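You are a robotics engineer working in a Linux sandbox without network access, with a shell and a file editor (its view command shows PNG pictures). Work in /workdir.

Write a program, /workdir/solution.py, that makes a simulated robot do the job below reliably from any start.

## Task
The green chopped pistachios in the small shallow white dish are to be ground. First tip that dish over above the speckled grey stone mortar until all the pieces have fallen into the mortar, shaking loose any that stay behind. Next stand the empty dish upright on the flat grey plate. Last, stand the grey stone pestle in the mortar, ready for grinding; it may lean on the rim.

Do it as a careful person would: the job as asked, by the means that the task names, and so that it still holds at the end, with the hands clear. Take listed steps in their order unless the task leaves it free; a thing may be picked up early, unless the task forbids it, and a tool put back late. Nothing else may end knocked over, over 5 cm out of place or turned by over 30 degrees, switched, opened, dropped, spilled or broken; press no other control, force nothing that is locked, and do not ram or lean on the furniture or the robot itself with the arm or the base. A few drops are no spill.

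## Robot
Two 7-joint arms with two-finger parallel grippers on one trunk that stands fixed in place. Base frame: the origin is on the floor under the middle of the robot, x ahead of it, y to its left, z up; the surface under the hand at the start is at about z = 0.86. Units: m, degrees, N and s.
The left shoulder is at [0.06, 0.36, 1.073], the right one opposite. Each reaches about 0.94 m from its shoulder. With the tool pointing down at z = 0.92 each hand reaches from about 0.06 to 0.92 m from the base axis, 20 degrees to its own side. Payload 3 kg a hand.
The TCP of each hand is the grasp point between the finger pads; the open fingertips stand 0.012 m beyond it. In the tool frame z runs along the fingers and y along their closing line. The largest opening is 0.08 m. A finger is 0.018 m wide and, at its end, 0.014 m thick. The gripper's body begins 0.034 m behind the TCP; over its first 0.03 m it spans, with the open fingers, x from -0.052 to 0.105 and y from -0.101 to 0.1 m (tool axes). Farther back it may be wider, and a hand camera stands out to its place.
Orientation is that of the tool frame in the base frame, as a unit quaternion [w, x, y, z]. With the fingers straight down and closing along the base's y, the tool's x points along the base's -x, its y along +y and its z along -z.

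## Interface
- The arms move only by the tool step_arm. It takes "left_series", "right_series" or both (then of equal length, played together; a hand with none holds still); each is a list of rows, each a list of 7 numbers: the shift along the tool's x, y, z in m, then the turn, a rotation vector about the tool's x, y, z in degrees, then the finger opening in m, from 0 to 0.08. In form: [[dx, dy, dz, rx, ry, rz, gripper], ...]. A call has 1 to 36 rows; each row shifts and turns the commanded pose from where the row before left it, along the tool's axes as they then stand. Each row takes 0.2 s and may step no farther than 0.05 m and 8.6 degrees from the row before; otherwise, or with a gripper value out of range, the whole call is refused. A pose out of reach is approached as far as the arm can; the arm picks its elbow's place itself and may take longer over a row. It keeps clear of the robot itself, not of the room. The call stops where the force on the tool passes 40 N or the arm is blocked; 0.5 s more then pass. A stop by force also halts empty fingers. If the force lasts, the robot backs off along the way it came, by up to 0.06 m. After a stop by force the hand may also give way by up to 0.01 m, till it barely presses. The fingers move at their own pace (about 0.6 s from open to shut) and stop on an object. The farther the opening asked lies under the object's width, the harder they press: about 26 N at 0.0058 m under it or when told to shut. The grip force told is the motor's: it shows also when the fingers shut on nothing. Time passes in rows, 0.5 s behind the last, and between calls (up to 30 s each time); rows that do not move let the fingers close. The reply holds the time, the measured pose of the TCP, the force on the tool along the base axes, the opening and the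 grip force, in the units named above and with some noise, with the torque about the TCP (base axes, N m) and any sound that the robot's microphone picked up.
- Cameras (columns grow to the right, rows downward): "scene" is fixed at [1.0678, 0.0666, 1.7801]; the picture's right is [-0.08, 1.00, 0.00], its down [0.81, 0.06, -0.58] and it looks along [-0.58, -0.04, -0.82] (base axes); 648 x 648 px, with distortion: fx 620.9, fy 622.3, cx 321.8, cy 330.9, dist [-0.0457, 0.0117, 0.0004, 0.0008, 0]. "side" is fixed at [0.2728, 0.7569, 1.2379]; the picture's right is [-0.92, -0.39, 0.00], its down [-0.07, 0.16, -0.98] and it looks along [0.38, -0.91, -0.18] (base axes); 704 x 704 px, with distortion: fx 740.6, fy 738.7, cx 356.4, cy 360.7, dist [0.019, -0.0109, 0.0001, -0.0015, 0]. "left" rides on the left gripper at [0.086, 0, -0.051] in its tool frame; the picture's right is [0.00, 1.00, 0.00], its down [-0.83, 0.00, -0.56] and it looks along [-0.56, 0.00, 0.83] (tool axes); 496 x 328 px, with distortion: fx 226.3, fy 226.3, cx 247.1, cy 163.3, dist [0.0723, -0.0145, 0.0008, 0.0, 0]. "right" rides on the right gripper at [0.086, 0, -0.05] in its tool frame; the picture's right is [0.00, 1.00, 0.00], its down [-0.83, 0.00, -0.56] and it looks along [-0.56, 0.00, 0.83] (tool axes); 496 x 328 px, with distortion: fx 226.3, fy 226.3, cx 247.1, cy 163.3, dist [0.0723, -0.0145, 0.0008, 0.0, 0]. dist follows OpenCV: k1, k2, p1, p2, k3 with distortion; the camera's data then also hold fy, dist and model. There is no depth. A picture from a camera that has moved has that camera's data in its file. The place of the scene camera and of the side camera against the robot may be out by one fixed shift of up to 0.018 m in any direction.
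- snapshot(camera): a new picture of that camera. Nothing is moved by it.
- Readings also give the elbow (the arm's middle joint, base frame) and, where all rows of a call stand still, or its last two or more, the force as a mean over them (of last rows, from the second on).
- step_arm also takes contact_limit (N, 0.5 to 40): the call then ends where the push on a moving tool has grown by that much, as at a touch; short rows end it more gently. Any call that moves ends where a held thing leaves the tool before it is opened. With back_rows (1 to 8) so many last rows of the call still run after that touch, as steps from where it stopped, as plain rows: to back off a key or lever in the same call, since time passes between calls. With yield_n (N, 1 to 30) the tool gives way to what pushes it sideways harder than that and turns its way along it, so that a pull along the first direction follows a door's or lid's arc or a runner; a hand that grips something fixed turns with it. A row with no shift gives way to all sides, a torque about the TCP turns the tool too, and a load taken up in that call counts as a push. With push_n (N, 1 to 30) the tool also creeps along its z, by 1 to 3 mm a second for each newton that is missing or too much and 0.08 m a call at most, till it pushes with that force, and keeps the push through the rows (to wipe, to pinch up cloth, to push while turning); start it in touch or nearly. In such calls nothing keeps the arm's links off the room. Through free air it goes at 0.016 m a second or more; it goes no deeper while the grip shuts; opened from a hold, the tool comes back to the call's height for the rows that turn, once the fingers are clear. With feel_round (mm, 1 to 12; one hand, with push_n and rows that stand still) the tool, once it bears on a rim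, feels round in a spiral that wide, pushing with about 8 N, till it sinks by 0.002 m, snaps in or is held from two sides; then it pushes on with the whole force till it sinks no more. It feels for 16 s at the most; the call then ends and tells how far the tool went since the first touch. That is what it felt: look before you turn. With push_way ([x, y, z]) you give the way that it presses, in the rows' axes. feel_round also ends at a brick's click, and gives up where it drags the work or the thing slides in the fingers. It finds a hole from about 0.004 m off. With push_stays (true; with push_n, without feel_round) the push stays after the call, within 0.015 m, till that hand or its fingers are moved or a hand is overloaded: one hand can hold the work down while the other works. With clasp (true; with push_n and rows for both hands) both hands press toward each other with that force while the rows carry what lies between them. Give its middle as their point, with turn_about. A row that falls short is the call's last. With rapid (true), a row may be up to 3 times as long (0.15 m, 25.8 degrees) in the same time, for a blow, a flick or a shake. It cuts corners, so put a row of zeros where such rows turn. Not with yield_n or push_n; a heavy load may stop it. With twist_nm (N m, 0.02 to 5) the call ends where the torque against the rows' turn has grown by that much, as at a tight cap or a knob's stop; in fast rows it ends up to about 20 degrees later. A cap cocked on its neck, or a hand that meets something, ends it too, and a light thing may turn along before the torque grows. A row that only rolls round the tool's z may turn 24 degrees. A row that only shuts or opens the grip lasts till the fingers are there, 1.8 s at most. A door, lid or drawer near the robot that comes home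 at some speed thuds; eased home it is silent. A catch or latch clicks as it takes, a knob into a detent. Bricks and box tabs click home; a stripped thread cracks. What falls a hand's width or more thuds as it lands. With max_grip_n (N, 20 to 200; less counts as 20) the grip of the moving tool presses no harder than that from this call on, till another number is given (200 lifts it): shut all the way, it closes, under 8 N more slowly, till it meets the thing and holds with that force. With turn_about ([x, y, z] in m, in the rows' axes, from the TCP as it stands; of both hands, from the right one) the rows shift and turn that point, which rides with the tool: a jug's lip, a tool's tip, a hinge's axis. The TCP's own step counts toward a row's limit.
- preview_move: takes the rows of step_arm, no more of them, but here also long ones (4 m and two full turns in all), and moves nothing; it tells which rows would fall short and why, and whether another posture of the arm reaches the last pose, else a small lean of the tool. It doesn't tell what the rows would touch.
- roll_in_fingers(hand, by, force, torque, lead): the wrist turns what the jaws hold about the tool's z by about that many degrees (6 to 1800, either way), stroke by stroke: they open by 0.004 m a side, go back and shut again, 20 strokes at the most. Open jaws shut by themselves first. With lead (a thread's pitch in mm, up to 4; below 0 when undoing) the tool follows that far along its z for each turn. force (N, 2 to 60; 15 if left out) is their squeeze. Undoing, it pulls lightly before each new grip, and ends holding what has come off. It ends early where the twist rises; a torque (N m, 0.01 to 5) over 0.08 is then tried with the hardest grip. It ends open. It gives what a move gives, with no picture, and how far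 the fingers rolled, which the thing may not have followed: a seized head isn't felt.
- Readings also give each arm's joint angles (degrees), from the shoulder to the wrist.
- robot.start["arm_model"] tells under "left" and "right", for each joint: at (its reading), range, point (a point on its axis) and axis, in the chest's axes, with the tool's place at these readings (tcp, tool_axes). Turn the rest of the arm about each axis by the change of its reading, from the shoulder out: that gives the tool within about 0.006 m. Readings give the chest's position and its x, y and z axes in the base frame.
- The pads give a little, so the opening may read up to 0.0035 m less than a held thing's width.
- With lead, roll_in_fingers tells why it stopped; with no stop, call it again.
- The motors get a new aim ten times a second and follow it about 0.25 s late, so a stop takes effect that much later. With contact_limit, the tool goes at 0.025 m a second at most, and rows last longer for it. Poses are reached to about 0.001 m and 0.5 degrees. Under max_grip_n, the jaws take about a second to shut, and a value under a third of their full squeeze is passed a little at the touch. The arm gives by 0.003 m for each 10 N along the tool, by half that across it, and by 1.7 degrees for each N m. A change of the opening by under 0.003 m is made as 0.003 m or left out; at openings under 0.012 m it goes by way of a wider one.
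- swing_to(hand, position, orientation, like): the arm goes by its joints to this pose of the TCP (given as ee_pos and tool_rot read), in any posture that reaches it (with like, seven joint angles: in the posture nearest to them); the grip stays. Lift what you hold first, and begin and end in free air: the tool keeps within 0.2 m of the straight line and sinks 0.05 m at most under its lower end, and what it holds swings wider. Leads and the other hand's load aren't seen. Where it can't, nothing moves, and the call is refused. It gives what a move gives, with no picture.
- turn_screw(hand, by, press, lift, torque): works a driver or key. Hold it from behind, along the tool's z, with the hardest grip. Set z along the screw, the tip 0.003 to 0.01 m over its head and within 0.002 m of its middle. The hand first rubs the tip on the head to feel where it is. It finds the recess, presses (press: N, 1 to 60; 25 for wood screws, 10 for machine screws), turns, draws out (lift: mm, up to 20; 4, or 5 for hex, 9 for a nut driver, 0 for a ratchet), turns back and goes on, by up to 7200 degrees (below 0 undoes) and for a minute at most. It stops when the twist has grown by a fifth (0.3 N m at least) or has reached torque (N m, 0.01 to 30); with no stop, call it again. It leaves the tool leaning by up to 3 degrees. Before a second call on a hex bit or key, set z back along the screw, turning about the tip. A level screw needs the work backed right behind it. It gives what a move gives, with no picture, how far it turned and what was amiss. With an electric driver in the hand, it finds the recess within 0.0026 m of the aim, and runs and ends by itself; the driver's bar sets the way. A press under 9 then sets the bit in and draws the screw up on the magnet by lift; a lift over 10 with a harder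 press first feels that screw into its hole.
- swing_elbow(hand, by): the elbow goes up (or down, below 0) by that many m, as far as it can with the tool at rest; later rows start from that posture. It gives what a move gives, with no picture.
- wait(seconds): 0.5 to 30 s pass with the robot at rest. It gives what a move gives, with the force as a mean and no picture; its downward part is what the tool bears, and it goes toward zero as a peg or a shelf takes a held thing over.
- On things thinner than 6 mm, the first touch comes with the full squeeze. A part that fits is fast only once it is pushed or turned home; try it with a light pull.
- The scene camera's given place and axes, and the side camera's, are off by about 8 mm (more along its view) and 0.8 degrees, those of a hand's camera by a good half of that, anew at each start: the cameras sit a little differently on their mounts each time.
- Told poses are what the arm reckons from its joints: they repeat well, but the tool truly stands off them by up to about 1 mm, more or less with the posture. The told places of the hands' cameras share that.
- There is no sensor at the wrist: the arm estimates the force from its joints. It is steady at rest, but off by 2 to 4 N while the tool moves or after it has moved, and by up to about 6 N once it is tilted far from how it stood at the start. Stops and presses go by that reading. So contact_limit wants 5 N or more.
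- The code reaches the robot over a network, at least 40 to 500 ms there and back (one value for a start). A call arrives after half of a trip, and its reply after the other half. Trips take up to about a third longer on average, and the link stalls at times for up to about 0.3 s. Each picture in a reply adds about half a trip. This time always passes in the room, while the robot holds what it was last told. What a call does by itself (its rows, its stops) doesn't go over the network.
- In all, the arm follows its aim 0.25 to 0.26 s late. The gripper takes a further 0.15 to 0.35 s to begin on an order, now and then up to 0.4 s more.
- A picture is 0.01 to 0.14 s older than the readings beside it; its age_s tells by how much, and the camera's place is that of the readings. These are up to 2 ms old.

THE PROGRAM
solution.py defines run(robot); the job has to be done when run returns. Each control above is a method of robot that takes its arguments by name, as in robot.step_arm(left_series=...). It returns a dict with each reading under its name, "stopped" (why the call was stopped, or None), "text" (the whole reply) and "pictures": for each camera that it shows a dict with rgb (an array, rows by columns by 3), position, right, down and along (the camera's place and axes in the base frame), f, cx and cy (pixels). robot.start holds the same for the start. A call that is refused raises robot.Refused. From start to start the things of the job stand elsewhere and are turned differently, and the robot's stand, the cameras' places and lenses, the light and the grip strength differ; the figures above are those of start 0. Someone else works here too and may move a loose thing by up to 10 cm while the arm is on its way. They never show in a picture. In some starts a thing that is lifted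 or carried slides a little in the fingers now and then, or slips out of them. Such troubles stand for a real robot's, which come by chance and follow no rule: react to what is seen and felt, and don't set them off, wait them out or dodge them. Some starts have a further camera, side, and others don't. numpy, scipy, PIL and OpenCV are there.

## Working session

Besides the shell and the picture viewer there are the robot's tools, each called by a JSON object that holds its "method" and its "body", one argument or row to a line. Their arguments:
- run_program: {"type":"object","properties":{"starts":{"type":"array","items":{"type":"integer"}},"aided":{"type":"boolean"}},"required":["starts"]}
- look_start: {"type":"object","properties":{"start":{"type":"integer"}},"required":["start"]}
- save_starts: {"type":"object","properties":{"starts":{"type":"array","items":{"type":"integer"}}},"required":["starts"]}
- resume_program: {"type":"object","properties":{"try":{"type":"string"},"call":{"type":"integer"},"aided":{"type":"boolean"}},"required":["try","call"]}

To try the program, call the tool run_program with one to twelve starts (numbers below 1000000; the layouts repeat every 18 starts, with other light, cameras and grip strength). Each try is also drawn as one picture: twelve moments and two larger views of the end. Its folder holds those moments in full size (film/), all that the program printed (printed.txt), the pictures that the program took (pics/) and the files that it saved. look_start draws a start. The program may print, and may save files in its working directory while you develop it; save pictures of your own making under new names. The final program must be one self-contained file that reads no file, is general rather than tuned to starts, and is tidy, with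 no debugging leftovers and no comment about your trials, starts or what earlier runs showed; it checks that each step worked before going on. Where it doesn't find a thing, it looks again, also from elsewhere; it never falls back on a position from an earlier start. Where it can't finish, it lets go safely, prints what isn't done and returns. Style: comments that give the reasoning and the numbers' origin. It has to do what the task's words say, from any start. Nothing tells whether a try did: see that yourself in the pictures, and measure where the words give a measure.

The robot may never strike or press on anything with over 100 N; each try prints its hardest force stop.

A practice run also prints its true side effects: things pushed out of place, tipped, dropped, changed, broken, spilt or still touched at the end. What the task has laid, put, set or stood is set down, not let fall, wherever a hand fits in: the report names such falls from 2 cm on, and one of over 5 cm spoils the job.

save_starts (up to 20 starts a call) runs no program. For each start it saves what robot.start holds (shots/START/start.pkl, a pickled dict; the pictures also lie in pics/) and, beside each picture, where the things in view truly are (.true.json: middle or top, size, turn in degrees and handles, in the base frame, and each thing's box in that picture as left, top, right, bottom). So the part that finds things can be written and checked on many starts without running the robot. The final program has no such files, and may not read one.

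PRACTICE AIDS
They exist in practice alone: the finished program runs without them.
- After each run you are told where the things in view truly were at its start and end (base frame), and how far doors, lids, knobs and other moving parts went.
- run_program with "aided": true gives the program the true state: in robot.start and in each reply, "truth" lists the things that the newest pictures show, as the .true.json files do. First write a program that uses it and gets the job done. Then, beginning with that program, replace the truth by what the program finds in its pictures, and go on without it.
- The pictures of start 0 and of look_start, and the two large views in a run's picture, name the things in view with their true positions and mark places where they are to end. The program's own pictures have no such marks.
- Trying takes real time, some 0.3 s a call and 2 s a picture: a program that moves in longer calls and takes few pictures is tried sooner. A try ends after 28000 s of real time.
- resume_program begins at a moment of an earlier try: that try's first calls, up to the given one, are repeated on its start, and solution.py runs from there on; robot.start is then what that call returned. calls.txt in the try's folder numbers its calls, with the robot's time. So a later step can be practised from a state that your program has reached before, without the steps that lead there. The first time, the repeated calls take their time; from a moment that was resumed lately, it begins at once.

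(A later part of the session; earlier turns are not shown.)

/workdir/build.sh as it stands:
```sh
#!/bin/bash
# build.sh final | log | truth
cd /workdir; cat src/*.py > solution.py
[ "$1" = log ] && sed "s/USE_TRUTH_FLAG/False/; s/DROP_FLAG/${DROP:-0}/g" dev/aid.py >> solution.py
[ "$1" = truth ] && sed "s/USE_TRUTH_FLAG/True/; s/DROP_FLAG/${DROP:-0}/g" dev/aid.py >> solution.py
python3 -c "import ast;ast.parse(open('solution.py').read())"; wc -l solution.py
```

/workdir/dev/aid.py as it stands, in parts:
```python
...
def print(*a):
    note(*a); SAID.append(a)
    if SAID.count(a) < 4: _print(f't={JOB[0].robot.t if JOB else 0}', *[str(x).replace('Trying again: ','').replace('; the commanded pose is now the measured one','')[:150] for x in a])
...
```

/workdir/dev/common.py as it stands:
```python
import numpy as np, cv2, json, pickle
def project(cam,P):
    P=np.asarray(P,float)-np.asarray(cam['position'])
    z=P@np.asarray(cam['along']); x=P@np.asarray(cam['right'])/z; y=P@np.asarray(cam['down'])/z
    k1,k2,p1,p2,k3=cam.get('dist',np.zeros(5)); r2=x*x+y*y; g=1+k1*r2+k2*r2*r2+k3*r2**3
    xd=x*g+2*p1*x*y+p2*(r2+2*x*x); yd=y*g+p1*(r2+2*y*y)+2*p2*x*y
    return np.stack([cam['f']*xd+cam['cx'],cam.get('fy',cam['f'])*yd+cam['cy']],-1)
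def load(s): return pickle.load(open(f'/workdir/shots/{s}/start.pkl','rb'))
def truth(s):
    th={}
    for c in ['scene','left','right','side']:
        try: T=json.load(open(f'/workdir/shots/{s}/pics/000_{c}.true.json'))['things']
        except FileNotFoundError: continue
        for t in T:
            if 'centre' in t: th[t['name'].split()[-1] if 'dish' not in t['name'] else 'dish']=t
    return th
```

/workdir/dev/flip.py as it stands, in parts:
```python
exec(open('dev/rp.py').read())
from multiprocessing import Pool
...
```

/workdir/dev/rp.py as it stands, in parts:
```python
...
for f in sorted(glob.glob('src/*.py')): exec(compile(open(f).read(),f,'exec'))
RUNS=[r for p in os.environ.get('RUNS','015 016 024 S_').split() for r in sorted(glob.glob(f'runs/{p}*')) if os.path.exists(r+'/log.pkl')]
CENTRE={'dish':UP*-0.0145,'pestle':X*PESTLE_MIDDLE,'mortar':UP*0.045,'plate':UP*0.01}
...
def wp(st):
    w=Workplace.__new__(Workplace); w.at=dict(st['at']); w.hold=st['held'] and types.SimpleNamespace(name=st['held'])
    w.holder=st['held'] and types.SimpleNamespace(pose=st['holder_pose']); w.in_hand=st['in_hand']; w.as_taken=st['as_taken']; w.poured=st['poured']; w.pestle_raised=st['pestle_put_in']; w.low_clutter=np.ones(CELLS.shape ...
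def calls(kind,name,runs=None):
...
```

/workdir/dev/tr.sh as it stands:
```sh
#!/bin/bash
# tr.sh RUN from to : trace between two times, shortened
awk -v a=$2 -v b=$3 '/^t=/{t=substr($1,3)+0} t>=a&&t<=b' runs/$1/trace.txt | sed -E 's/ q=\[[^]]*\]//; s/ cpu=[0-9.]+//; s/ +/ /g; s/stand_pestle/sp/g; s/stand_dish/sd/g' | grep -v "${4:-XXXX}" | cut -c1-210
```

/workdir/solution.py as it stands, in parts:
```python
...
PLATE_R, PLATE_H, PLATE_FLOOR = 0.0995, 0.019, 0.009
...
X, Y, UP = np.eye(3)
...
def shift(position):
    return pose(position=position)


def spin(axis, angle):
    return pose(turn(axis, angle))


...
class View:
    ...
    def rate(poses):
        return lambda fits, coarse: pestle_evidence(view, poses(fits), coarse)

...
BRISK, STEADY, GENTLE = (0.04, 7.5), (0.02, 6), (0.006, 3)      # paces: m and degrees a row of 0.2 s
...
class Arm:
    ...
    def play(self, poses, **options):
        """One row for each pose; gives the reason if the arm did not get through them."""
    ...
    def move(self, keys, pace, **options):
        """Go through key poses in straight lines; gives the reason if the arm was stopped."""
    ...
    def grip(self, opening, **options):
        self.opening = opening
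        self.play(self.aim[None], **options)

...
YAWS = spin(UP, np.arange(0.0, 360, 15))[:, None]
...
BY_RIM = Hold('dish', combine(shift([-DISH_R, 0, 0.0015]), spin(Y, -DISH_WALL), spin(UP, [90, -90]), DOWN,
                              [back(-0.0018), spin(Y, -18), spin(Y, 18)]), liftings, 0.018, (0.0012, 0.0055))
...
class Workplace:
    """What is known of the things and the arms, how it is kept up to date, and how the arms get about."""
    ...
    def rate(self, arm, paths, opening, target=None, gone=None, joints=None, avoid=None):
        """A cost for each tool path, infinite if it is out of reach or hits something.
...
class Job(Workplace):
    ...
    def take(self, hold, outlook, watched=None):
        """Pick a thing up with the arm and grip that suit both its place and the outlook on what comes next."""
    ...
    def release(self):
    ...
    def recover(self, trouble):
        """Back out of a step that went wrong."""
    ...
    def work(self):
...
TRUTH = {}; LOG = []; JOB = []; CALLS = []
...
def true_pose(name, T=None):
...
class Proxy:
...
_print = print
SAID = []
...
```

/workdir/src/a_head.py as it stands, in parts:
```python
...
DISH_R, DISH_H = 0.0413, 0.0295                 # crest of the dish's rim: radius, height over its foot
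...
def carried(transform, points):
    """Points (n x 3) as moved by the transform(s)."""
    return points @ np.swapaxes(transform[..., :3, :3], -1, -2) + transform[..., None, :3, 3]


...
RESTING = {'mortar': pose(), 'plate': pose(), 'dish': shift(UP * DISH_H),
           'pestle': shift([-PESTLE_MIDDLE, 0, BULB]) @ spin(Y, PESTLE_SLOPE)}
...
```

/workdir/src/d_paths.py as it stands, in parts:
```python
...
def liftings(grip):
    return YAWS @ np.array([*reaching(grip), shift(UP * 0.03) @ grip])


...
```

{"method": "run_program", "body": {
  "starts": [65,69,68,70,72,73,74,75],
  "aided": true
}}

```text
start 65: the program ran to its end; ended at 146 s after 100 calls; force stops 0; side effects: none; picture: runs/028_start65/film.png
truly, at the start (base frame, m): dish of chopped pistachios middle [0.861, 0.221, 0.875], turned -135.0 degrees; mortar middle [0.686, 0.021, 0.905], turned 170.0 degrees; side plate middle [0.611, -0.3, 0.87], turned 88.0 degrees; pestle middle [0.692, 0.172, 0.879], turned 168.0 degrees; mortar top [0.686, 0.021, 0.884], turned 170.0 degrees
truly, at the end (base frame, m): dish of chopped pistachios middle [0.611, -0.297, 0.881], turned -175.0 degrees; mortar middle [0.686, 0.021, 0.905], turned 170.0 degrees; side plate middle [0.611, -0.3, 0.87], turned 88.0 degrees; pestle middle [0.684, 0.062, 0.954], turned -88.0 degrees; mortar top [0.686, 0.021, 0.884], turned 170.0 degrees
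truly, parts that move: kitchen scale tare button slides from 0 (shut) to 2 (open) mm: -0 at the start, -0 to -0 on the way, -0 at the end; utensil drawer slides from 0 (shut) to 340 (open) mm: 0 at the start, 0 to 0 on the way, 0 at the end
t=144.4 The job is done.
pestle lean 27 radial 41

start 69: the program ran to its end; ended at 158 s after 101 calls; force stops 0; side effects: none; picture: runs/028_start69/film.png
truly, at the start (base frame, m): dish of chopped pistachios middle [0.907, 0.287, 0.875], turned -47.0 degrees; mortar middle [0.787, 0.108, 0.905], turned 20.0 degrees; side plate middle [0.601, -0.173, 0.87], turned -136.0 degrees; pestle middle [0.597, 0.374, 0.879], turned 107.0 degrees
truly, at the end (base frame, m): dish of chopped pistachios middle [0.603, -0.171, 0.881], turned -132.0 degrees; mortar middle [0.787, 0.108, 0.905], turned 20.0 degrees; side plate middle [0.601, -0.173, 0.87], turned -136.0 degrees; pestle middle [0.769, 0.139, 0.956], turned -63.0 degrees
truly, parts that move: kitchen scale tare button slides from 0 (shut) to 2 (open) mm: -0 at the start, -0 to -0 on the way, -0 at the end; utensil drawer slides from 0 (shut) to 340 (open) mm: 0 at the start, 0 to 0 on the way, 0 at the end
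t=87.8 the pestle is no longer where it was.
t=99.0 the pestle is no longer where it was.
t=154.5 The job is done.
pestle lean 22 radial 36

start 68: the program ran to its end; ended at 151 s after 84 calls; force stops 0; side effects: none; picture: runs/028_start68/film.png
truly, at the start (base frame, m): dish of chopped pistachios middle [0.709, 0.114, 0.875], turned -4.0 degrees; mortar middle [0.558, 0.146, 0.905], turned -168.0 degrees; side plate middle [0.537, -0.203, 0.87], turned 105.0 degrees; pestle middle [0.661, 0.326, 0.879], turned -13.0 degrees; mortar top [0.558, 0.146, 0.884], turned -168.0 degrees
truly, at the end (base frame, m): dish of chopped pistachios middle [0.536, -0.201, 0.881], turned 175.0 degrees; mortar middle [0.558, 0.146, 0.905], turned -168.0 degrees; side plate middle [0.537, -0.203, 0.87], turned 105.0 degrees; pestle middle [0.598, 0.146, 0.955], turned 179.0 degrees; mortar top [0.558, 0.146, 0.884], turned -168.0 degrees
truly, parts that move: kitchen scale tare button slides from 0 (shut) to 2 (open) mm: -0 at the start, -0 to -0 on the way, -0 at the end; utensil drawer slides from 0 (shut) to 340 (open) mm: 0 at the start, 0 to 0 on the way, 0 at the end
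t=146.6 The job is done.
pestle lean 24 radial 40

start 70: the program ran to its end; ended at 313 s after 190 calls; force stops 0; side effects: none; picture: runs/028_start70/film.png
truly, at the start (base frame, m): dish of chopped pistachios middle [0.769, 0.018, 0.875], turned -91.0 degrees; mortar middle [0.608, 0.159, 0.905], turned -170.0 degrees; side plate middle [0.482, -0.375, 0.87], turned 76.0 degrees; pestle middle [0.722, 0.216, 0.879], turned 95.0 degrees; mortar top [0.608, 0.159, 0.884], turned -170.0 degrees
truly, at the end (base frame, m): dish of chopped pistachios middle [0.489, -0.369, 0.881], turned 127.0 degrees; mortar middle [0.608, 0.159, 0.905], turned -170.0 degrees; side plate middle [0.482, -0.375, 0.87], turned 76.0 degrees; pestle middle [0.638, 0.186, 0.954], turned -137.0 degrees; mortar top [0.608, 0.159, 0.884], turned -170.0 degrees
truly, parts that move: utensil drawer slides from 0 (shut) to 340 (open) mm: 0 at the start, 0 to 0 on the way, 0 at the end; kitchen scale tare button slides from 0 (shut) to 2 (open) mm: -0 at the start, -0 to -0 on the way, -0 at the end; linen drawer slides from 0 (shut) to 340 (open) mm: 0 at the start, 0 to 0 on the way, 0 at the end
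t=29.3 the dish has slid in the fingers by 0.006 m.
t=178.0 the left arm stopped: stopped in row 6 (left hand): the held thing left the tool.
t=201.2 the left arm stopped: stopped in row 14 (left hand): the held thing left the tool.
t=226.6 the left arm stopped: stopped in row 32 (left hand): the held thing left the tool.
t=308.8 The job is done.
pestle lean 27 radial 40

start 72: the program ran to its end; ended at 131 s after 84 calls; force stops 0; side effects: none; picture: runs/028_start72/film.png
truly, at the start (base frame, m): dish of chopped pistachios middle [0.782, 0.055, 0.875], turned 9.0 degrees; mortar middle [0.546, 0.083, 0.905], turned 17.0 degrees; side plate middle [0.545, -0.225, 0.87], turned 159.0 degrees; pestle middle [0.776, 0.217, 0.879], turned 166.0 degrees; mortar top [0.546, 0.083, 0.884], turned 17.0 degrees
truly, at the end (base frame, m): dish of chopped pistachios middle [0.548, -0.226, 0.881], turned -19.0 degrees; mortar middle [0.546, 0.083, 0.905], turned 17.0 degrees; side plate middle [0.545, -0.225, 0.87], turned 159.0 degrees; pestle middle [0.576, 0.101, 0.956], turned -150.0 degrees; mortar top [0.546, 0.083, 0.884], turned 17.0 degrees
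truly, parts that move: utensil drawer slides from 0 (shut) to 340 (open) mm: 0 at the start, 0 to 0 on the way, 0 at the end
t=128.2 The job is done.
pestle lean 22 radial 35

start 73: the program ran to its end; ended at 128 s after 91 calls; force stops 0; side effects: none; picture: runs/028_start73/film.png
truly, at the start (base frame, m): dish of chopped pistachios middle [0.902, 0.285, 0.875], turned 21.0 degrees; mortar middle [0.542, 0.06, 0.905], turned -108.0 degrees; side plate middle [0.542, -0.156, 0.87], turned -80.0 degrees; pestle middle [0.706, 0.179, 0.879], turned -96.0 degrees; mortar top [0.542, 0.06, 0.884], turned -108.0 degrees
truly, at the end (base frame, m): dish of chopped pistachios middle [0.541, -0.154, 0.881], turned -90.0 degrees; mortar middle [0.542, 0.06, 0.905], turned -108.0 degrees; side plate middle [0.542, -0.156, 0.87], turned -80.0 degrees; pestle middle [0.541, 0.02, 0.955], turned 89.0 degrees; mortar top [0.542, 0.06, 0.884], turned -108.0 degrees
truly, parts that move: kitchen scale tare button slides from 0 (shut) to 2 (open) mm: -0 at the start, -0 to -0 on the way, -0 at the end; utensil drawer slides from 0 (shut) to 340 (open) mm: 0 at the start, 0 to 0 on the way, 0 at the end
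t=126.3 The job is done.
pestle lean 24 radial 40

start 74: the program ran to its end; ended at 123 s after 87 calls; force stops 0; side effects: none; picture: runs/028_start74/film.png
truly, at the start (base frame, m): dish of chopped pistachios middle [0.871, 0.272, 0.875], turned 4.0 degrees; mortar middle [0.602, 0.093, 0.905], turned 108.0 degrees; side plate middle [0.652, -0.226, 0.87], turned -101.0 degrees; pestle middle [0.581, 0.333, 0.879], turned -28.0 degrees; mortar top [0.602, 0.093, 0.884], turned 108.0 degrees
truly, at the end (base frame, m): dish of chopped pistachios middle [0.653, -0.221, 0.881], turned -85.0 degrees; mortar middle [0.602, 0.093, 0.905], turned 108.0 degrees; side plate middle [0.652, -0.226, 0.87], turned -101.0 degrees; pestle middle [0.583, 0.123, 0.956], turned -60.0 degrees; mortar top [0.602, 0.093, 0.884], turned 108.0 degrees
truly, parts that move: kitchen scale tare button slides from 0 (shut) to 2 (open) mm: -0 at the start, -0 to -0 on the way, -0 at the end; utensil drawer slides from 0 (shut) to 340 (open) mm: 0 at the start, 0 to 0 on the way, 0 at the end
t=121.7 The job is done.
pestle lean 22 radial 36

start 75: the program ran to its end; ended at 149 s after 91 calls; force stops 0; side effects: none; picture: runs/028_start75/film.png
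truly, at the start (base frame, m): dish of chopped pistachios middle [0.85, 0.273, 0.875], turned -162.0 degrees; mortar middle [0.74, 0.001, 0.905], turned -70.0 degrees; side plate middle [0.55, -0.383, 0.87], turned -101.0 degrees; pestle middle [0.555, 0.139, 0.879], turned 59.0 degrees; mortar top [0.74, 0.001, 0.884], turned -70.0 degrees
truly, at the end (base frame, m): dish of chopped pistachios middle [0.547, -0.386, 0.881], turned 111.0 degrees; mortar middle [0.74, 0.001, 0.905], turned -70.0 degrees; side plate middle [0.55, -0.383, 0.87], turned -101.0 degrees; pestle middle [0.701, -0.008, 0.954], turned 16.0 degrees; mortar top [0.74, 0.001, 0.884], turned -70.0 degrees
truly, parts that move: kitchen scale tare button slides from 0 (shut) to 2 (open) mm: -0 at the start, -0 to -0 on the way, -0 at the end; utensil drawer slides from 0 (shut) to 340 (open) mm: 0 at the start, 0 to 0 on the way, 0 at the end; linen drawer slides from 0 (shut) to 340 (open) mm: 0 at the start, 0 to 0 on the way, 0 at the end
t=145.7 The job is done.
pestle lean 27 radial 40
```

```bash
cd /workdir && cp -r src /tmp/src_028 && DROP=1 ./build.sh log
```

```text
1610 solution.py
```

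{"method": "run_program", "body": {
  "starts": [76,77,78,79,80],
  "aided": true
}}

```text
start 76: the program ran to its end; ended at 219 s after 162 calls; force stops 0; side effects: none; picture: runs/029_start76/film.png
truly, at the start (base frame, m): dish of chopped pistachios middle [0.667, 0.215, 0.875], turned -106.0 degrees; mortar middle [0.666, -0.002, 0.905], turned -156.0 degrees; side plate middle [0.569, -0.244, 0.87], turned 74.0 degrees; pestle middle [0.834, 0.261, 0.879], turned 39.0 degrees; mortar top [0.666, -0.002, 0.884], turned -156.0 degrees
truly, at the end (base frame, m): dish of chopped pistachios middle [0.567, -0.241, 0.881], turned -88.0 degrees; mortar middle [0.666, -0.002, 0.905], turned -156.0 degrees; side plate middle [0.569, -0.244, 0.87], turned 74.0 degrees; pestle middle [0.642, -0.029, 0.956], turned 45.0 degrees; mortar top [0.666, -0.002, 0.884], turned -156.0 degrees
truly, parts that move: kitchen scale tare button slides from 0 (shut) to 2 (open) mm: -0 at the start, -0 to -0 on the way, -0 at the end
t=17.7 the dish has slid in the fingers by 0.018 m.
t=23.9 the dish has slipped out.
t=139.2 test drop.
t=155.3 the grip on the pestle reads 0.0382 m.
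t=165.2 the pestle is no longer where it was.
t=217.4 The job is done.
pestle lean 22 radial 36

start 77: the program ran to its end; ended at 199 s after 117 calls; force stops 0; side effects: none; picture: runs/029_start77/film.png
truly, at the start (base frame, m): dish of chopped pistachios middle [0.818, 0.208, 0.875], turned 172.0 degrees; mortar middle [0.606, 0.013, 0.905], turned -178.0 degrees; side plate middle [0.544, -0.257, 0.87], turned -168.0 degrees; pestle middle [0.749, 0.064, 0.879], turned -74.0 degrees; mortar top [0.606, 0.013, 0.884], turned -178.0 degrees
truly, at the end (base frame, m): dish of chopped pistachios middle [0.542, -0.257, 0.881], turned -141.0 degrees; mortar middle [0.606, 0.013, 0.905], turned -178.0 degrees; side plate middle [0.544, -0.257, 0.87], turned -168.0 degrees; pestle middle [0.619, -0.021, 0.956], turned 110.0 degrees; mortar top [0.606, 0.013, 0.884], turned -178.0 degrees
truly, parts that move: kitchen scale tare button slides from 0 (shut) to 2 (open) mm: -0 at the start, -0 to -0 on the way, -0 at the end
t=95.2 the pestle is no longer where it was.
t=132.3 test drop.
t=194.8 The job is done.
pestle lean 22 radial 36

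start 78: the program ran to its end; ended at 308 s after 197 calls; force stops 0; side effects: none; picture: runs/029_start78/film.png
truly, at the start (base frame, m): dish of chopped pistachios middle [0.819, 0.074, 0.875], turned -20.0 degrees; mortar middle [0.638, 0.018, 0.905], turned 175.0 degrees; side plate middle [0.605, -0.3, 0.87], turned -173.0 degrees; pestle middle [0.876, 0.247, 0.879], turned -159.0 degrees; mortar top [0.638, 0.018, 0.884], turned 175.0 degrees
truly, at the end (base frame, m): dish of chopped pistachios middle [0.611, -0.3, 0.881], turned 64.0 degrees; mortar middle [0.638, 0.018, 0.905], turned 176.0 degrees; side plate middle [0.605, -0.3, 0.87], turned -173.0 degrees; pestle middle [0.603, -0.001, 0.954], turned 31.0 degrees; mortar top [0.638, 0.018, 0.884], turned 176.0 degrees
truly, parts that move: utensil drawer slides from 0 (shut) to 340 (open) mm: 0 at the start, 0 to 0 on the way, 0 at the end; kitchen scale tare button slides from 0 (shut) to 2 (open) mm: -0 at the start, -0 to -0 on the way, -0 at the end
t=34.9 the dish has slid in the fingers by 0.006 m.
t=172.7 test drop.
t=178.6 the pestle is no longer where it was.
t=307.7 The job is done.
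pestle lean 27 radial 40

start 79: the program ran to its end; ended at 240 s after 153 calls; force stops 0; side effects: none; picture: runs/029_start79/film.png
truly, at the start (base frame, m): dish of chopped pistachios middle [0.764, 0.158, 0.875], turned 7.0 degrees; mortar middle [0.6, 0.083, 0.905], turned 178.0 degrees; side plate middle [0.593, -0.269, 0.87], turned 72.0 degrees; pestle middle [0.859, 0.324, 0.879], turned 24.0 degrees; mortar top [0.6, 0.083, 0.884], turned 178.0 degrees
truly, at the end (base frame, m): dish of chopped pistachios middle [0.593, -0.27, 0.881], turned 80.0 degrees; mortar middle [0.6, 0.083, 0.905], turned 178.0 degrees; side plate middle [0.593, -0.269, 0.87], turned 72.0 degrees; pestle middle [0.622, 0.092, 0.941], turned -148.0 degrees; mortar top [0.6, 0.083, 0.884], turned 178.0 degrees
truly, parts that move: kitchen scale tare button slides from 0 (shut) to 2 (open) mm: -0 at the start, -0 to -0 on the way, -0 at the end; utensil drawer slides from 0 (shut) to 340 (open) mm: 0 at the start, 0 to 0 on the way, 0 at the end
t=132.9 test drop.
t=139.1 the pestle is no longer where it was.
t=237.8 The job is done.
pestle lean 48 radial 24

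start 80: the program ran to its end; ended at 61 s after 32 calls; force stops 0; side effects: pistachio dish was dropped, not set down; picture: runs/029_start80/film.png
truly, at the start (base frame, m): dish of chopped pistachios middle [0.727, 0.062, 0.875], turned 16.0 degrees; mortar middle [0.565, -0.019, 0.905], turned 82.0 degrees; side plate middle [0.558, -0.267, 0.87], turned -122.0 degrees; pestle middle [0.583, 0.19, 0.879], turned -17.0 degrees; mortar top [0.565, -0.019, 0.884], turned 82.0 degrees
truly, at the end (base frame, m): dish of chopped pistachios middle [0.565, -0.019, 0.902], turned 56.0 degrees; mortar middle [0.565, -0.019, 0.905], turned 82.0 degrees; side plate middle [0.558, -0.267, 0.87], turned -122.0 degrees; pestle middle [0.583, 0.19, 0.879], turned -17.0 degrees; mortar top [0.565, -0.019, 0.884], turned 82.0 degrees
truly, parts that move: utensil drawer slides from 0 (shut) to 340 (open) mm: 0 at the start, 0 to 0 on the way, 0 at the end; kitchen scale tare button slides from 0 (shut) to 2 (open) mm: -0 at the start, -0 to -0 on the way, -0 at the end
t=48.7 the right arm stopped: stopped in row 23 (right hand): the held thing left the tool.
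t=49.4 there is no way for the hand to its next place.
t=60.8 there is no way for the hand to its next place.
t=60.8 there is no way for the hand to its next place.
t=60.8 Giving up: too many steps went wrong.
t=60.8 Not done: the dish is not on the plate; the pestle does not stand in the mortar.
pestle lean 116 radial 210
```

```bash
cd /workdir && dev/tr.sh 029_start80 0 50 'stand_by' | cut -c1-190; echo; dev/tr.sh 029_start76 8 48 'stand_by' | cut -c1-190
```

```text
 find mortar #0 left q=1.35 err=[0.5 0.5 0. ] p=[ 0.566 -0.018 0.86 ]
 find mortar #1 right q=2.06 err=[-1.7 0.8 0. ] p=[ 0.563 -0.018 0.86 ]
 find plate #0 left q=0.16 err=[392.3 376.3 0. ] p=[0.95 0.109 0.86 ]
 find plate #1 right q=2.14 err=[-3.2 1. 0. ] p=[ 0.555 -0.266 0.86 ]
 find dish #0 left q=1.72 err=[ 2. -2.2 0. ] p=[0.729 0.06 0.89 ]
 find dish #1 right q=1.48 err=[-4. -0.5 0. ] p=[0.723 0.062 0.89 ]
 find pestle #0 left q=1.07 err=[ 2.5 0.5 -1.9] p=[0.639 0.173 0.88 ]
 find pestle #1 right q=0.95 err=[ 0.5 2.5 -1.9] p=[0.529 0.205 0.88 ]
t=14.2 r set_out<take<pour n=28 p=[0.7291, -0.0182, 1.0188] w=0.08 G=0.0 F=[0.2, -0.9, -0.2] 
t=15.5 r grip<take<pour n=1 p=[0.7291, -0.0184, 1.0187] w=0.0177 G=0.1 F=[0.3, -0.9, -0.2] 
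 find dish #2 right q=2.47 err=[1.8 1. 0. ] p=[0.729 0.063 0.89 ]
t=17.2 r take<pour n=5 p=[0.7293, 0.0119, 0.9277] w=0.0177 G=0.0 F=[-0.1, 0.2, 0.2] 
 find dish #3 right q=2.22 err=[1.3 0.8 0. ] p=[0.728 0.063 0.89 ]
t=18.1 r take<pour n=1 p=[0.7284, 0.011, 0.9277] w=0.0177 G=0.1 F=[0.1, -0.2, 0.1] 
t=20.2 r take<pour n=7 p=[0.7281, 0.0226, 0.8892] w=0.0177 G=0.0 F=[0.5, -0.9, 0.2] 
t=21.4 r grip<take<pour n=1 p=[0.7282, 0.0225, 0.8894] w=0.0041 G=41.9 F=[0.7, -0.6, 0.4] 
t=22.9 r take<pour n=5 p=[0.7282, 0.0218, 0.9194] w=0.0041 G=41.7 F=[-0.3, -0.5, -2.4] held err=[ 1.2 -0.4 0.1] tilt=1 
 held dish #4 q=1.00 err=[ 3.2 -0.7 1. ] moved=[ 2. 0. -0.9]
t=29.9 r set_out<carry<pour n=16 p=[0.5746, -0.0685, 1.0143] w=0.0026 G=42.1 F=[0.0, -0.3, -1.2] held err=[2. 0.2 2. ] tilt=2 
 held dish #5 q=1.00 err=[2.4 0.8 0.5] moved=[2. 0. 0.6]
 find mortar #5 right q=1.71 err=[0. 2. 0.] p=[ 0.565 -0.017 0.86 ]
t=33.3 r pour n=11 p=[0.5775, -0.0678, 1.0465] w=0.0023 G=42.3 F=[-0.9, -1.4, -1.1] held err=[ 2.2 1. -0.5] tilt=50 
 held dish #7 q=1.00 err=[2.4 1.5 1.1] moved=[ 2.2 0. -0.2]
 find mortar #7 right q=0.09 err=[-21. -2.2 0. ] p=[ 0.544 -0.021 0.86 ]
 find mortar #8 left q=1.96 err=[-0.5 -2.2 0. ] p=[ 0.565 -0.021 0.86 ]
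t=41.8 r pour n=36 p=[0.5553, 0.008, 1.0763] w=0.0023 G=41.9 F=[1.0, -1.2, -0.8] held err=[ 2.1 0.7 -1. ] tilt=118 
t=43.5 r pour n=5 p=[0.5511, 0.0229, 1.0852] w=0.0023 G=41.7 F=[0.2, -0.4, -0.4] held err=[ 2.2 1.1 -1. ] tilt=128 
 held dish #9 q=1.00 err=[ 2.6 2. -1.3] moved=[ 2.9 0. -1. ]
 pieces #9 0.00
t=48.7 r pour n=27 p=[0.5779, -0.0792, 1.0279] w=0.0 G=32.5 F=[0.8, -0.2, 0.5] held err=[ 7.2 -28.9 97.3] tilt=1 stopped in row 23 (right hand): the held thing left the tool; the commanded p
Trying again: the right arm stopped: stopped in row 23 (right hand): the held thing left the tool; the commanded pose is now the measured one.
t=49.4 r grip<recover n=1 p=[0.5779, -0.0792, 1.028] w=0.0 G=32.8 F=[0.8, 0.0, 0.2] held err=[ 7.3 -28.9 97.3] tilt=1 
 find dish #11 right q=0.98 err=[-16.3 -0.3 -27. ] p=[ 0.549 -0.019 0.89 ]
 find dish #10 left q=1.10 err=[-13.3 -29.5 -27. ] p=[ 0.552 -0.049 0.89 ]
Trying again: there is no way for the hand to its next place.

t=9.0 l set_out<take<pour n=10 p=[0.7182, 0.2665, 1.0187] w=0.0801 G=0.1 F=[-0.4, 0.5, 0.5] 
t=10.5 l grip<take<pour n=1 p=[0.7181, 0.2665, 1.0192] w=0.0179 G=0.0 F=[0.4, 0.7, 0.2] 
 find dish #2 left q=2.13 err=[-1.2 -0.5 0. ] p=[0.666 0.215 0.89 ]
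t=12.2 l take<pour n=5 p=[0.7023, 0.251, 0.9283] w=0.0179 G=0.1 F=[0.6, 0.2, -0.2] 
 find dish #3 left q=1.37 err=[-0.2 0. 0. ] p=[0.667 0.215 0.89 ]
t=13.1 l take<pour n=1 p=[0.7039, 0.2512, 0.9283] w=0.0179 G=0.1 F=[1.0, 0.2, -0.6] 
t=15.2 l take<pour n=7 p=[0.6955, 0.2437, 0.8894] w=0.0179 G=0.3 F=[0.8, 0.9, -1.0] 
t=16.2 l grip<take<pour n=1 p=[0.6955, 0.2438, 0.8895] w=0.0044 G=28.4 F=[0.7, 1.0, -0.8] 
t=17.7 l take<pour n=5 p=[0.695, 0.2436, 0.9194] w=0.0036 G=29.3 F=[1.2, 0.3, -2.4] held err=[ 0.1 0.8 13.1] tilt=5 
 held dish #4 q=1.00 err=[-2.6 -3.5 -4.4] moved=[-1.6 0. 18.2]
Trying again: the dish has slid in the fingers by 0.018 m.
t=18.8 l grip<recover n=1 p=[0.6951, 0.2436, 0.9193] w=0.0036 G=29.0 F=[1.2, 0.3, -2.2] held err=[-2.5 -3.5 -4.5] tilt=5 
t=19.5 l recover n=1 p=[0.6953, 0.2437, 0.9297] w=0.0044 G=0.0 F=[0.5, -0.5, -0.3] held err=[-15.6 -17.2 20.9] tilt=0 
t=20.1 l recover n=6 p=[0.6953, 0.2439, 0.935] w=0.0 G=22.8 F=[1.2, 0.2, -1.2] held err=[-15.6 -17. 28.2] tilt=0 stopped in row 1 (left hand): the held thing left the tool; the commanded pos
t=23.9 l set_out<carry<set_down<let_go<recover n=16 p=[0.6371, 0.2013, 1.0263] w=0.0 G=22.5 F=[0.6, 0.0, -0.4] held err=[-73.6 -59.9 119.6] tilt=0 
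Trying again: the dish has slipped out.
t=24.7 l grip<recover n=1 p=[0.6372, 0.2015, 1.0263] w=0.0 G=22.9 F=[0.6, 0.1, -0.5] held err=[-73.5 -59.7 119.6] tilt=0 
 find dish #5 left q=2.31 err=[-0.9 -1. 0. ] p=[0.679 0.226 0.89 ]
t=28.4 l set_out<take<pour n=10 p=[0.7185, 0.2938, 1.0187] w=0.0 G=23.0 F=[1.4, 0.0, -0.7] 
t=29.5 l grip<take<pour n=1 p=[0.7184, 0.2937, 1.0188] w=0.0179 G=0.0 F=[1.4, 0.0, -0.6] 
 find dish #7 left q=2.23 err=[-1.9 -0.7 0. ] p=[0.678 0.226 0.89 ]
t=31.2 l take<pour n=5 p=[0.704, 0.2716, 0.9276] w=0.0179 G=0.0 F=[2.1, 0.1, 0.3] 
 find dish #8 left q=1.64 err=[-2.7 -1.2 0. ] p=[0.677 0.226 0.89 ]
t=32.3 l take<pour n=1 p=[0.7032, 0.2708, 0.9279] w=0.0179 G=0.1 F=[1.5, 1.0, -0.6] 
t=34.5 l take<pour n=7 p=[0.6979, 0.2612, 0.8893] w=0.0179 G=0.0 F=[0.8, 0.5, -0.5] 
t=35.6 l grip<take<pour n=1 p=[0.698, 0.2613, 0.8895] w=0.0029 G=29.3 F=[1.0, 0.5, 0.3] 
t=36.8 l grip<better_pinch<take<pour n=1 p=[0.698, 0.2613, 0.8898] w=0.0177 G=0.0 F=[1.0, 0.2, 0.5] 
t=38.3 l better_pinch<take<pour n=5 p=[0.705, 0.2558, 0.8896] w=0.0177 G=0.0 F=[0.3, -0.8, -0.1] 
t=39.5 l grip<better_pinch<take<pour n=1 p=[0.705, 0.2558, 0.8899] w=0.0044 G=28.9 F=[0.3, -0.4, -0.1] 
t=41.0 l take<pour n=5 p=[0.7054, 0.2558, 0.9193] w=0.0044 G=29.4 F=[0.4, -0.4, -2.4] held err=[-0.4 -1.1 0. ] tilt=1 
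 held dish #9 q=1.00 err=[-1.2 -0.9 -1.5] moved=[0.6 0. 1.5]
```

View /workdir/runs/029_start80/film.png

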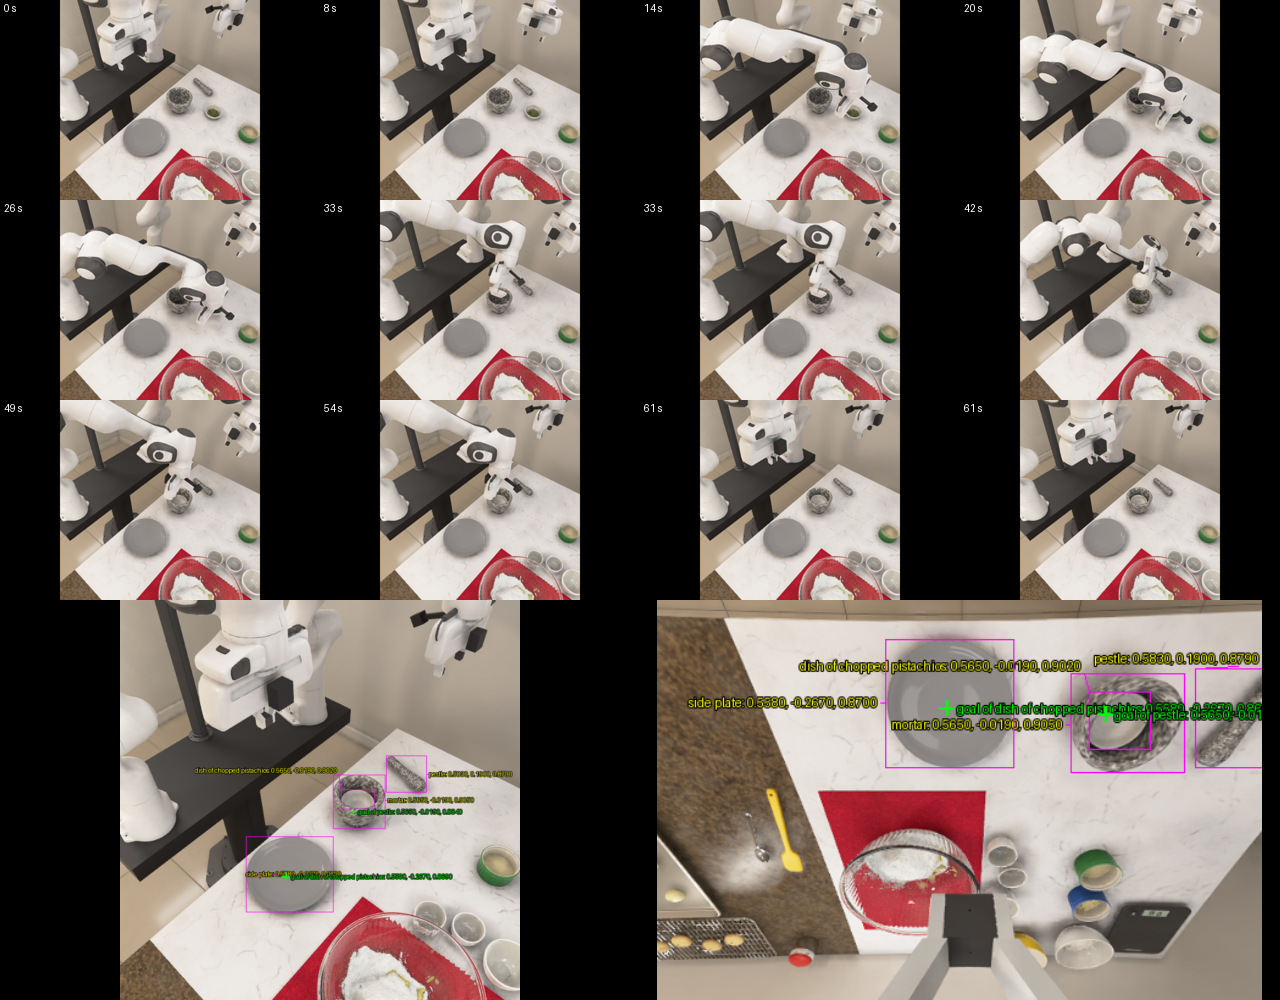

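```bash
cd /workdir && cat > dev/ds.py <<'E'
exec(open('dev/rp.py').read())
import re
n=0; tot=0
for r in RUNS:
    L=pickle.load(open(r+'/log.pkl','rb')); seq=[]; last=None; holds=[]
    for e in L:
        for c in e['calls']:
            if c[0]=='held' and c[1]=='dish' and 'dish' in e['truth']:
                st=c[3]; tc=(inv(e['tool'])@np.r_[e['truth']['dish']['centre'],1])[:3]; nom=carried(st['as_taken'],CENTRE['dish'][None])[0]
                d=1000*(tc-nom)
                if 'pour' in e['tag'] and e['tag'].startswith('check_grip<pour') and (last is None or e['t']-last>14 or not holds or (len(holds[-1])<4 and e['tool'][2,3]<.93)): holds.append([]) if e['tool'][2,3]<.93 else None
                if not holds: holds.append([])
                holds[-1].append((e['t'],e['width'],d[2],d[0])); last=e['t']
    G=re.findall(r'G=([\d.]+)',' '.join(l for l in open(r+'/trace.txt') if 'take<pour' in l)); G=max(map(float,G)) if G else 0
    for h in holds:
        h=np.array(h); n+=1; tot+=h[-1,0]-h[0,0]
        if np.ptp(h[:,1])>.0004 or np.abs(h[:,2]).max()>2.5: print(r[5:].replace('_start','s'),f'G{G:.0f}',' '.join(f'{t-h[0,0]:.0f}:{w*1e4:.0f}/{z:.0f}' for t,w,z,x in h))
print(n,tot)
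E
RUNS="015 016 024 025 026 027 028 029" python3 dev/ds.py
```

```text
015s0 G0 0:41/-0 6:41/1 12:41/1 20:41/0 27:41/1 41:32/1 44:32/2
015s10 G0 0:42/-0 9:42/1 13:42/1 20:42/1 26:30/-0 33:30/1 35:30/0
015s11 G0 0:44/-1 7:44/0 11:44/-0 18:44/-1 24:37/0 31:37/0 33:37/-0
015s3 G0 0:37/9 13:37/9 15:37/9 40:31/1 49:31/1 53:28/1 61:28/-0 67:31/1 76:25/7 78:25/6
015s6 G0 0:42/1 8:42/2 14:40/0 23:40/-0 30:40/1 42:34/-0 46:34/1
024s1 G44 0:42/-0 8:38/2 12:32/2 19:29/2 25:17/12 32:17/13 34:17/12
024s15 G28 0:42/1 8:42/1 12:42/1 19:42/2 26:42/1 39:34/1 41:34/1
024s17 G40 0:38/8 9:38/8 12:38/9
024s17 G40 0:43/-0 9:42/0 14:38/1 22:38/1 29:34/1 39:34/1 43:34/1
024s7 G41 0:40/1 8:25/2 11:25/2 18:25/1 24:25/2 34:25/2 35:22/4
025s56 G39 0:45/-0 7:42/2 11:34/2 19:34/2 26:34/2 34:34/3 37:34/3
026s64 G34 0:42/-0 8:34/1 13:34/1 21:34/0 27:34/-0 36:32/1 38:32/1
026s65 G29 0:42/0 9:40/1 13:38/1 18:40/0 21:40/1 26:32/1 30:32/1 34:32/1 38:32/1 43:32/1 47:32/2 51:32/1 56:32/0 60:32/2 64:32/1 69:32/1 73:32/2 77:32/2 82:32/0 86:32/1 91:32/1 96:26/2 99:26/2 104:26/2 108:24/5 122:24/5 124:24/5
026s65 G29 0:36/0 9:26/1 13:20/8 25:20/9 28:20/9
027s65 G29 0:38/11 8:32/10 10:32/11
027s66 G21 0:46/-0 10:38/0 14:38/-1 24:34/-1 31:38/-0 42:38/0 45:38/1
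027s69 G45 0:38/3 7:38/1 11:38/2 22:38/2 28:38/1 39:38/1 42:38/1
027s70 G22 0:42/-0 5:42/0 9:42/-0 20:42/0 27:42/1 40:37/1 43:37/1
028s65 G29 0:42/0 9:42/1 12:42/-0 23:42/0 29:24/6 37:24/6 39:24/7
028s70 G22 0:41/-0 5:33/1 9:24/6 21:25/7 24:25/8
028s70 G22 0:41/0 9:33/2 13:33/1 24:33/1 31:28/1 44:26/5 47:25/4
029s76 G29 0:36/13
029s76 G29 0:44/-0 9:44/0 12:44/0 22:44/1 28:44/1 36:39/1 38:34/1
029s78 G28 0:37/1 6:24/6 16:24/6 19:24/6
029s78 G28 0:44/0 5:44/0 8:44/0 19:41/-1 26:41/1 34:34/1 37:34/2
029s80 G42 0:41/0 7:26/1 10:23/1 21:23/1
59 2349.1999999999994
```

```bash
cd /workdir && cat > dev/exp_slide.py <<'E'

def run(robot):
    TRUTH.clear(); LOG.clear(); CALLS.clear(); JOB.clear(); SAID.clear()
    robot = Proxy(robot); job = Job(robot); out = []
    class Enough(Exception): pass
    def stop(): raise Enough
    job.stand_pestle = stop
    try: job.work()
    except Enough: pass
    Workplace.find = lambda self, name, view, near: (true_pose(name), 1.0)
    try:
        for k, (angle, force) in enumerate(PLAN):
            if TRUTH['dish']['tilt'] > 10: break
            job.at['dish'] = true_pose('dish')
            try: job.take(BY_RIM._replace(), lambda arm, grip: 0 * grip[0, 0] + job.rate(arm, (job.at['dish'] @ YAWS[:, 0])[:, None] @ (shift(UP * .1) @ spin(Y, [0, 50, 100]) @ grip), .01, gone='dish'))
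            except Trouble as t:
                job.recover(t); continue
            a = job.holder; a.grip(0.0, max_grip_n=force); up = a.aim; dish = a.aim @ job.in_hand
            path = dish @ shift(np.outer([.03, .06, .08], UP)) @ spin(Y, np.array([.2, .6, 1]) * angle) @ inv(job.in_hand) if angle else up[None]
            def state(): return np.r_[robot.t, 1e3 * a.width, 1e3 * ((inv(a.pose) @ np.r_[TRUTH['dish']['centre'], 1])[:3] - carried(job.as_taken, CENTRE['dish'][None])[0]), TRUTH['dish']['tilt']]
            a.move(path, STEADY); rec = [state()]
            for i in range(70):
                if rec[-1][4] > 4.5 or a.width < .001: break
                a.play((shift(UP * .002 * (i % 2)) @ path[-1])[None]); rec.append(state())
            out.append((angle, force, np.array(rec)))
            a.move([*path[::-1], up], STEADY)
            job.in_hand = shift((inv(a.pose) @ np.r_[TRUTH['dish']['centre'], 1])[:3] - carried(job.as_taken, CENTRE['dish'][None])[0]) @ job.as_taken
            if a.width > .001: a.move(shift(job.at['plate'][:3, 3] + UP * (PLATE_FLOOR + .0145) - TRUTH['dish']['centre']) @ a.aim, GENTLE)
            job.release(); job.doubted.clear(); a.grip(.018, max_grip_n=200)
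    finally:
        pickle.dump(out, open('slides.pkl', 'wb')); open('trace.txt', 'w').write('\n'.join(CALLS) + '\n'); _print(len(out), 'holds')
E
sed -i 's/BY_RIM._replace()/BY_RIM/' dev/exp_slide.py
./build.sh log >/dev/null; (echo 'PLAN=[(0,200),(0,20)]*4+[(100,20),(100,200)]*3'; cat dev/exp_slide.py) >> solution.py
```

```text
(no output)
```

{"method": "run_program", "body": {
  "starts": [56,7],
  "aided": true
}}

```text
start 56: the program ran to its end; ended at 83 s after 50 calls; force stops 0; side effects: none; picture: runs/030_start56/film.png
truly, at the start (base frame, m): dish of chopped pistachios middle [0.871, 0.272, 0.875], turned 4.0 degrees; mortar middle [0.602, 0.093, 0.905], turned 108.0 degrees; side plate middle [0.652, -0.226, 0.87], turned -101.0 degrees; pestle middle [0.581, 0.333, 0.879], turned -28.0 degrees; mortar top [0.602, 0.093, 0.884], turned 108.0 degrees
truly, at the end (base frame, m): dish of chopped pistachios middle [0.65, -0.224, 0.881], turned -29.0 degrees; mortar middle [0.602, 0.093, 0.905], turned 108.0 degrees; side plate middle [0.652, -0.226, 0.87], turned -101.0 degrees; pestle middle [0.581, 0.333, 0.879], turned -28.0 degrees; mortar top [0.602, 0.093, 0.884], turned 108.0 degrees
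truly, parts that move: kitchen scale tare button slides from 0 (shut) to 2 (open) mm: -0 at the start, -0 to -0 on the way, -0 at the end; utensil drawer slides from 0 (shut) to 340 (open) mm: 0 at the start, 0 to 0 on the way, 0 at the end
0 holds

start 7: the program ran to its end; ended at 81 s after 49 calls; force stops 0; side effects: none; picture: runs/030_start7/film.png
truly, at the start (base frame, m): dish of chopped pistachios middle [0.764, 0.158, 0.875], turned 7.0 degrees; mortar middle [0.6, 0.083, 0.905], turned 178.0 degrees; side plate middle [0.593, -0.269, 0.87], turned 72.0 degrees; pestle middle [0.859, 0.324, 0.879], turned 24.0 degrees; mortar top [0.6, 0.083, 0.884], turned 178.0 degrees
truly, at the end (base frame, m): dish of chopped pistachios middle [0.592, -0.266, 0.881], turned 30.0 degrees; mortar middle [0.6, 0.083, 0.905], turned 178.0 degrees; side plate middle [0.593, -0.269, 0.87], turned 72.0 degrees; pestle middle [0.859, 0.324, 0.879], turned 24.0 degrees
truly, parts that move: kitchen scale tare button slides from 0 (shut) to 2 (open) mm: -0 at the start, -0 to -0 on the way, -0 at the end; utensil drawer slides from 0 (shut) to 340 (open) mm: 0 at the start, 0 to 0 on the way, 0 at the end
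0 holds
```

```bash
cd /workdir && tail -8 runs/030_start56/trace.txt | cut -c1-250
```

```text
t=71.7 l release<set_down<stand_dish n=4 p=[0.5826, -0.1982, 1.0201] w=0.0179 G=0.0 F=[2.1, 2.3, 0.3] q=[ 33  39  23  75 -31  61 -40]   
    find dish #16 left q=2.46 err=[-0.2  1.6  3. ] p=[ 0.65  -0.222  0.898] cpu=0.3
    pieces #16 0.00
    find plate #17 left q=1.58 err=[-0.5  1.5  0. ] p=[ 0.652 -0.224  0.86 ] cpu=0.1
t=75.1 l swing_home<retire<recover n=8 p=[0.5552, -0.1645, 1.1594] w=0.0179 G=0.1 F=[1.3, 2.8, -0.1] q=[ 31  26  25  75 -25  72 -45]   
t=77.9 swing left None
t=79.2 r swing_home<retire<recover n=3 p=[0.646, -0.3984, 1.1599] w=0.0801 G=0.1 F=[0.4, 0.7, -1.1] q=[   2    6  -11   98   18   79 -104]   
t=83.1 swing right None
```

```bash
cd /workdir && cat > /tmp/t.py <<'E'
exec(open('dev/rp.py').read())
R=types.SimpleNamespace(start=load(7)); j=Job(R); T=truth(7)
for n in RESTING: j.at[n]=true_pose(n,T)
j.at['dish']=j.at['plate']@shift(UP*(PLATE_FLOOR+DISH_H))
for a in j.arms:
    for g in BY_RIM.grips[:2]:
        print(a.side,np.round(j.rate(a,j.at['dish']@liftings(g),.018,'dish'),1))
        print('   ',np.round(j.rate(a,(j.at['dish'] @ YAWS[:, 0])[:, None] @ (shift(UP * .1) @ spin(Y, [0, 50, 100]) @ g), .01, gone='dish'),1))
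E
python3 /tmp/t.py
```

```text
left [inf inf inf inf inf inf inf inf inf inf inf inf inf inf inf inf inf inf
 inf inf inf inf inf inf]
    [inf inf inf inf inf inf inf inf inf inf inf inf inf inf inf inf inf inf
 inf inf inf inf inf inf]
left [inf inf inf inf inf inf inf inf inf inf inf inf inf inf 2.4 2.2 2.4 2.5
 2.6 2.5 2.8 5.9 inf inf]
    [inf inf inf inf inf inf inf inf inf inf inf inf inf inf 0.5 3.4 inf inf
 inf inf inf inf inf inf]
right [inf inf inf inf inf inf inf inf inf inf inf inf inf inf inf inf inf inf
 inf inf inf inf inf inf]
    [inf inf inf 0.3 0.2 0.2 0.7 2.5 inf inf inf inf inf inf inf 0.6 0.2 0.1
 0.1 0.1 0.1 0.1 0.2 3. ]
right [3.3 2.6 2.3 2.2 2.2 2.4 2.8 4.  inf inf inf 5.8 3.4 2.6 2.3 2.2 2.2 2.3
 2.5 3.1 4.6 inf inf 5.1]
    [1.3 inf inf inf 0.4 0.2 0.5 1.5 inf inf inf inf inf inf inf inf 2.4 0.7
 0.2 0.4 0.8 1.3 1.4 0.8]
```

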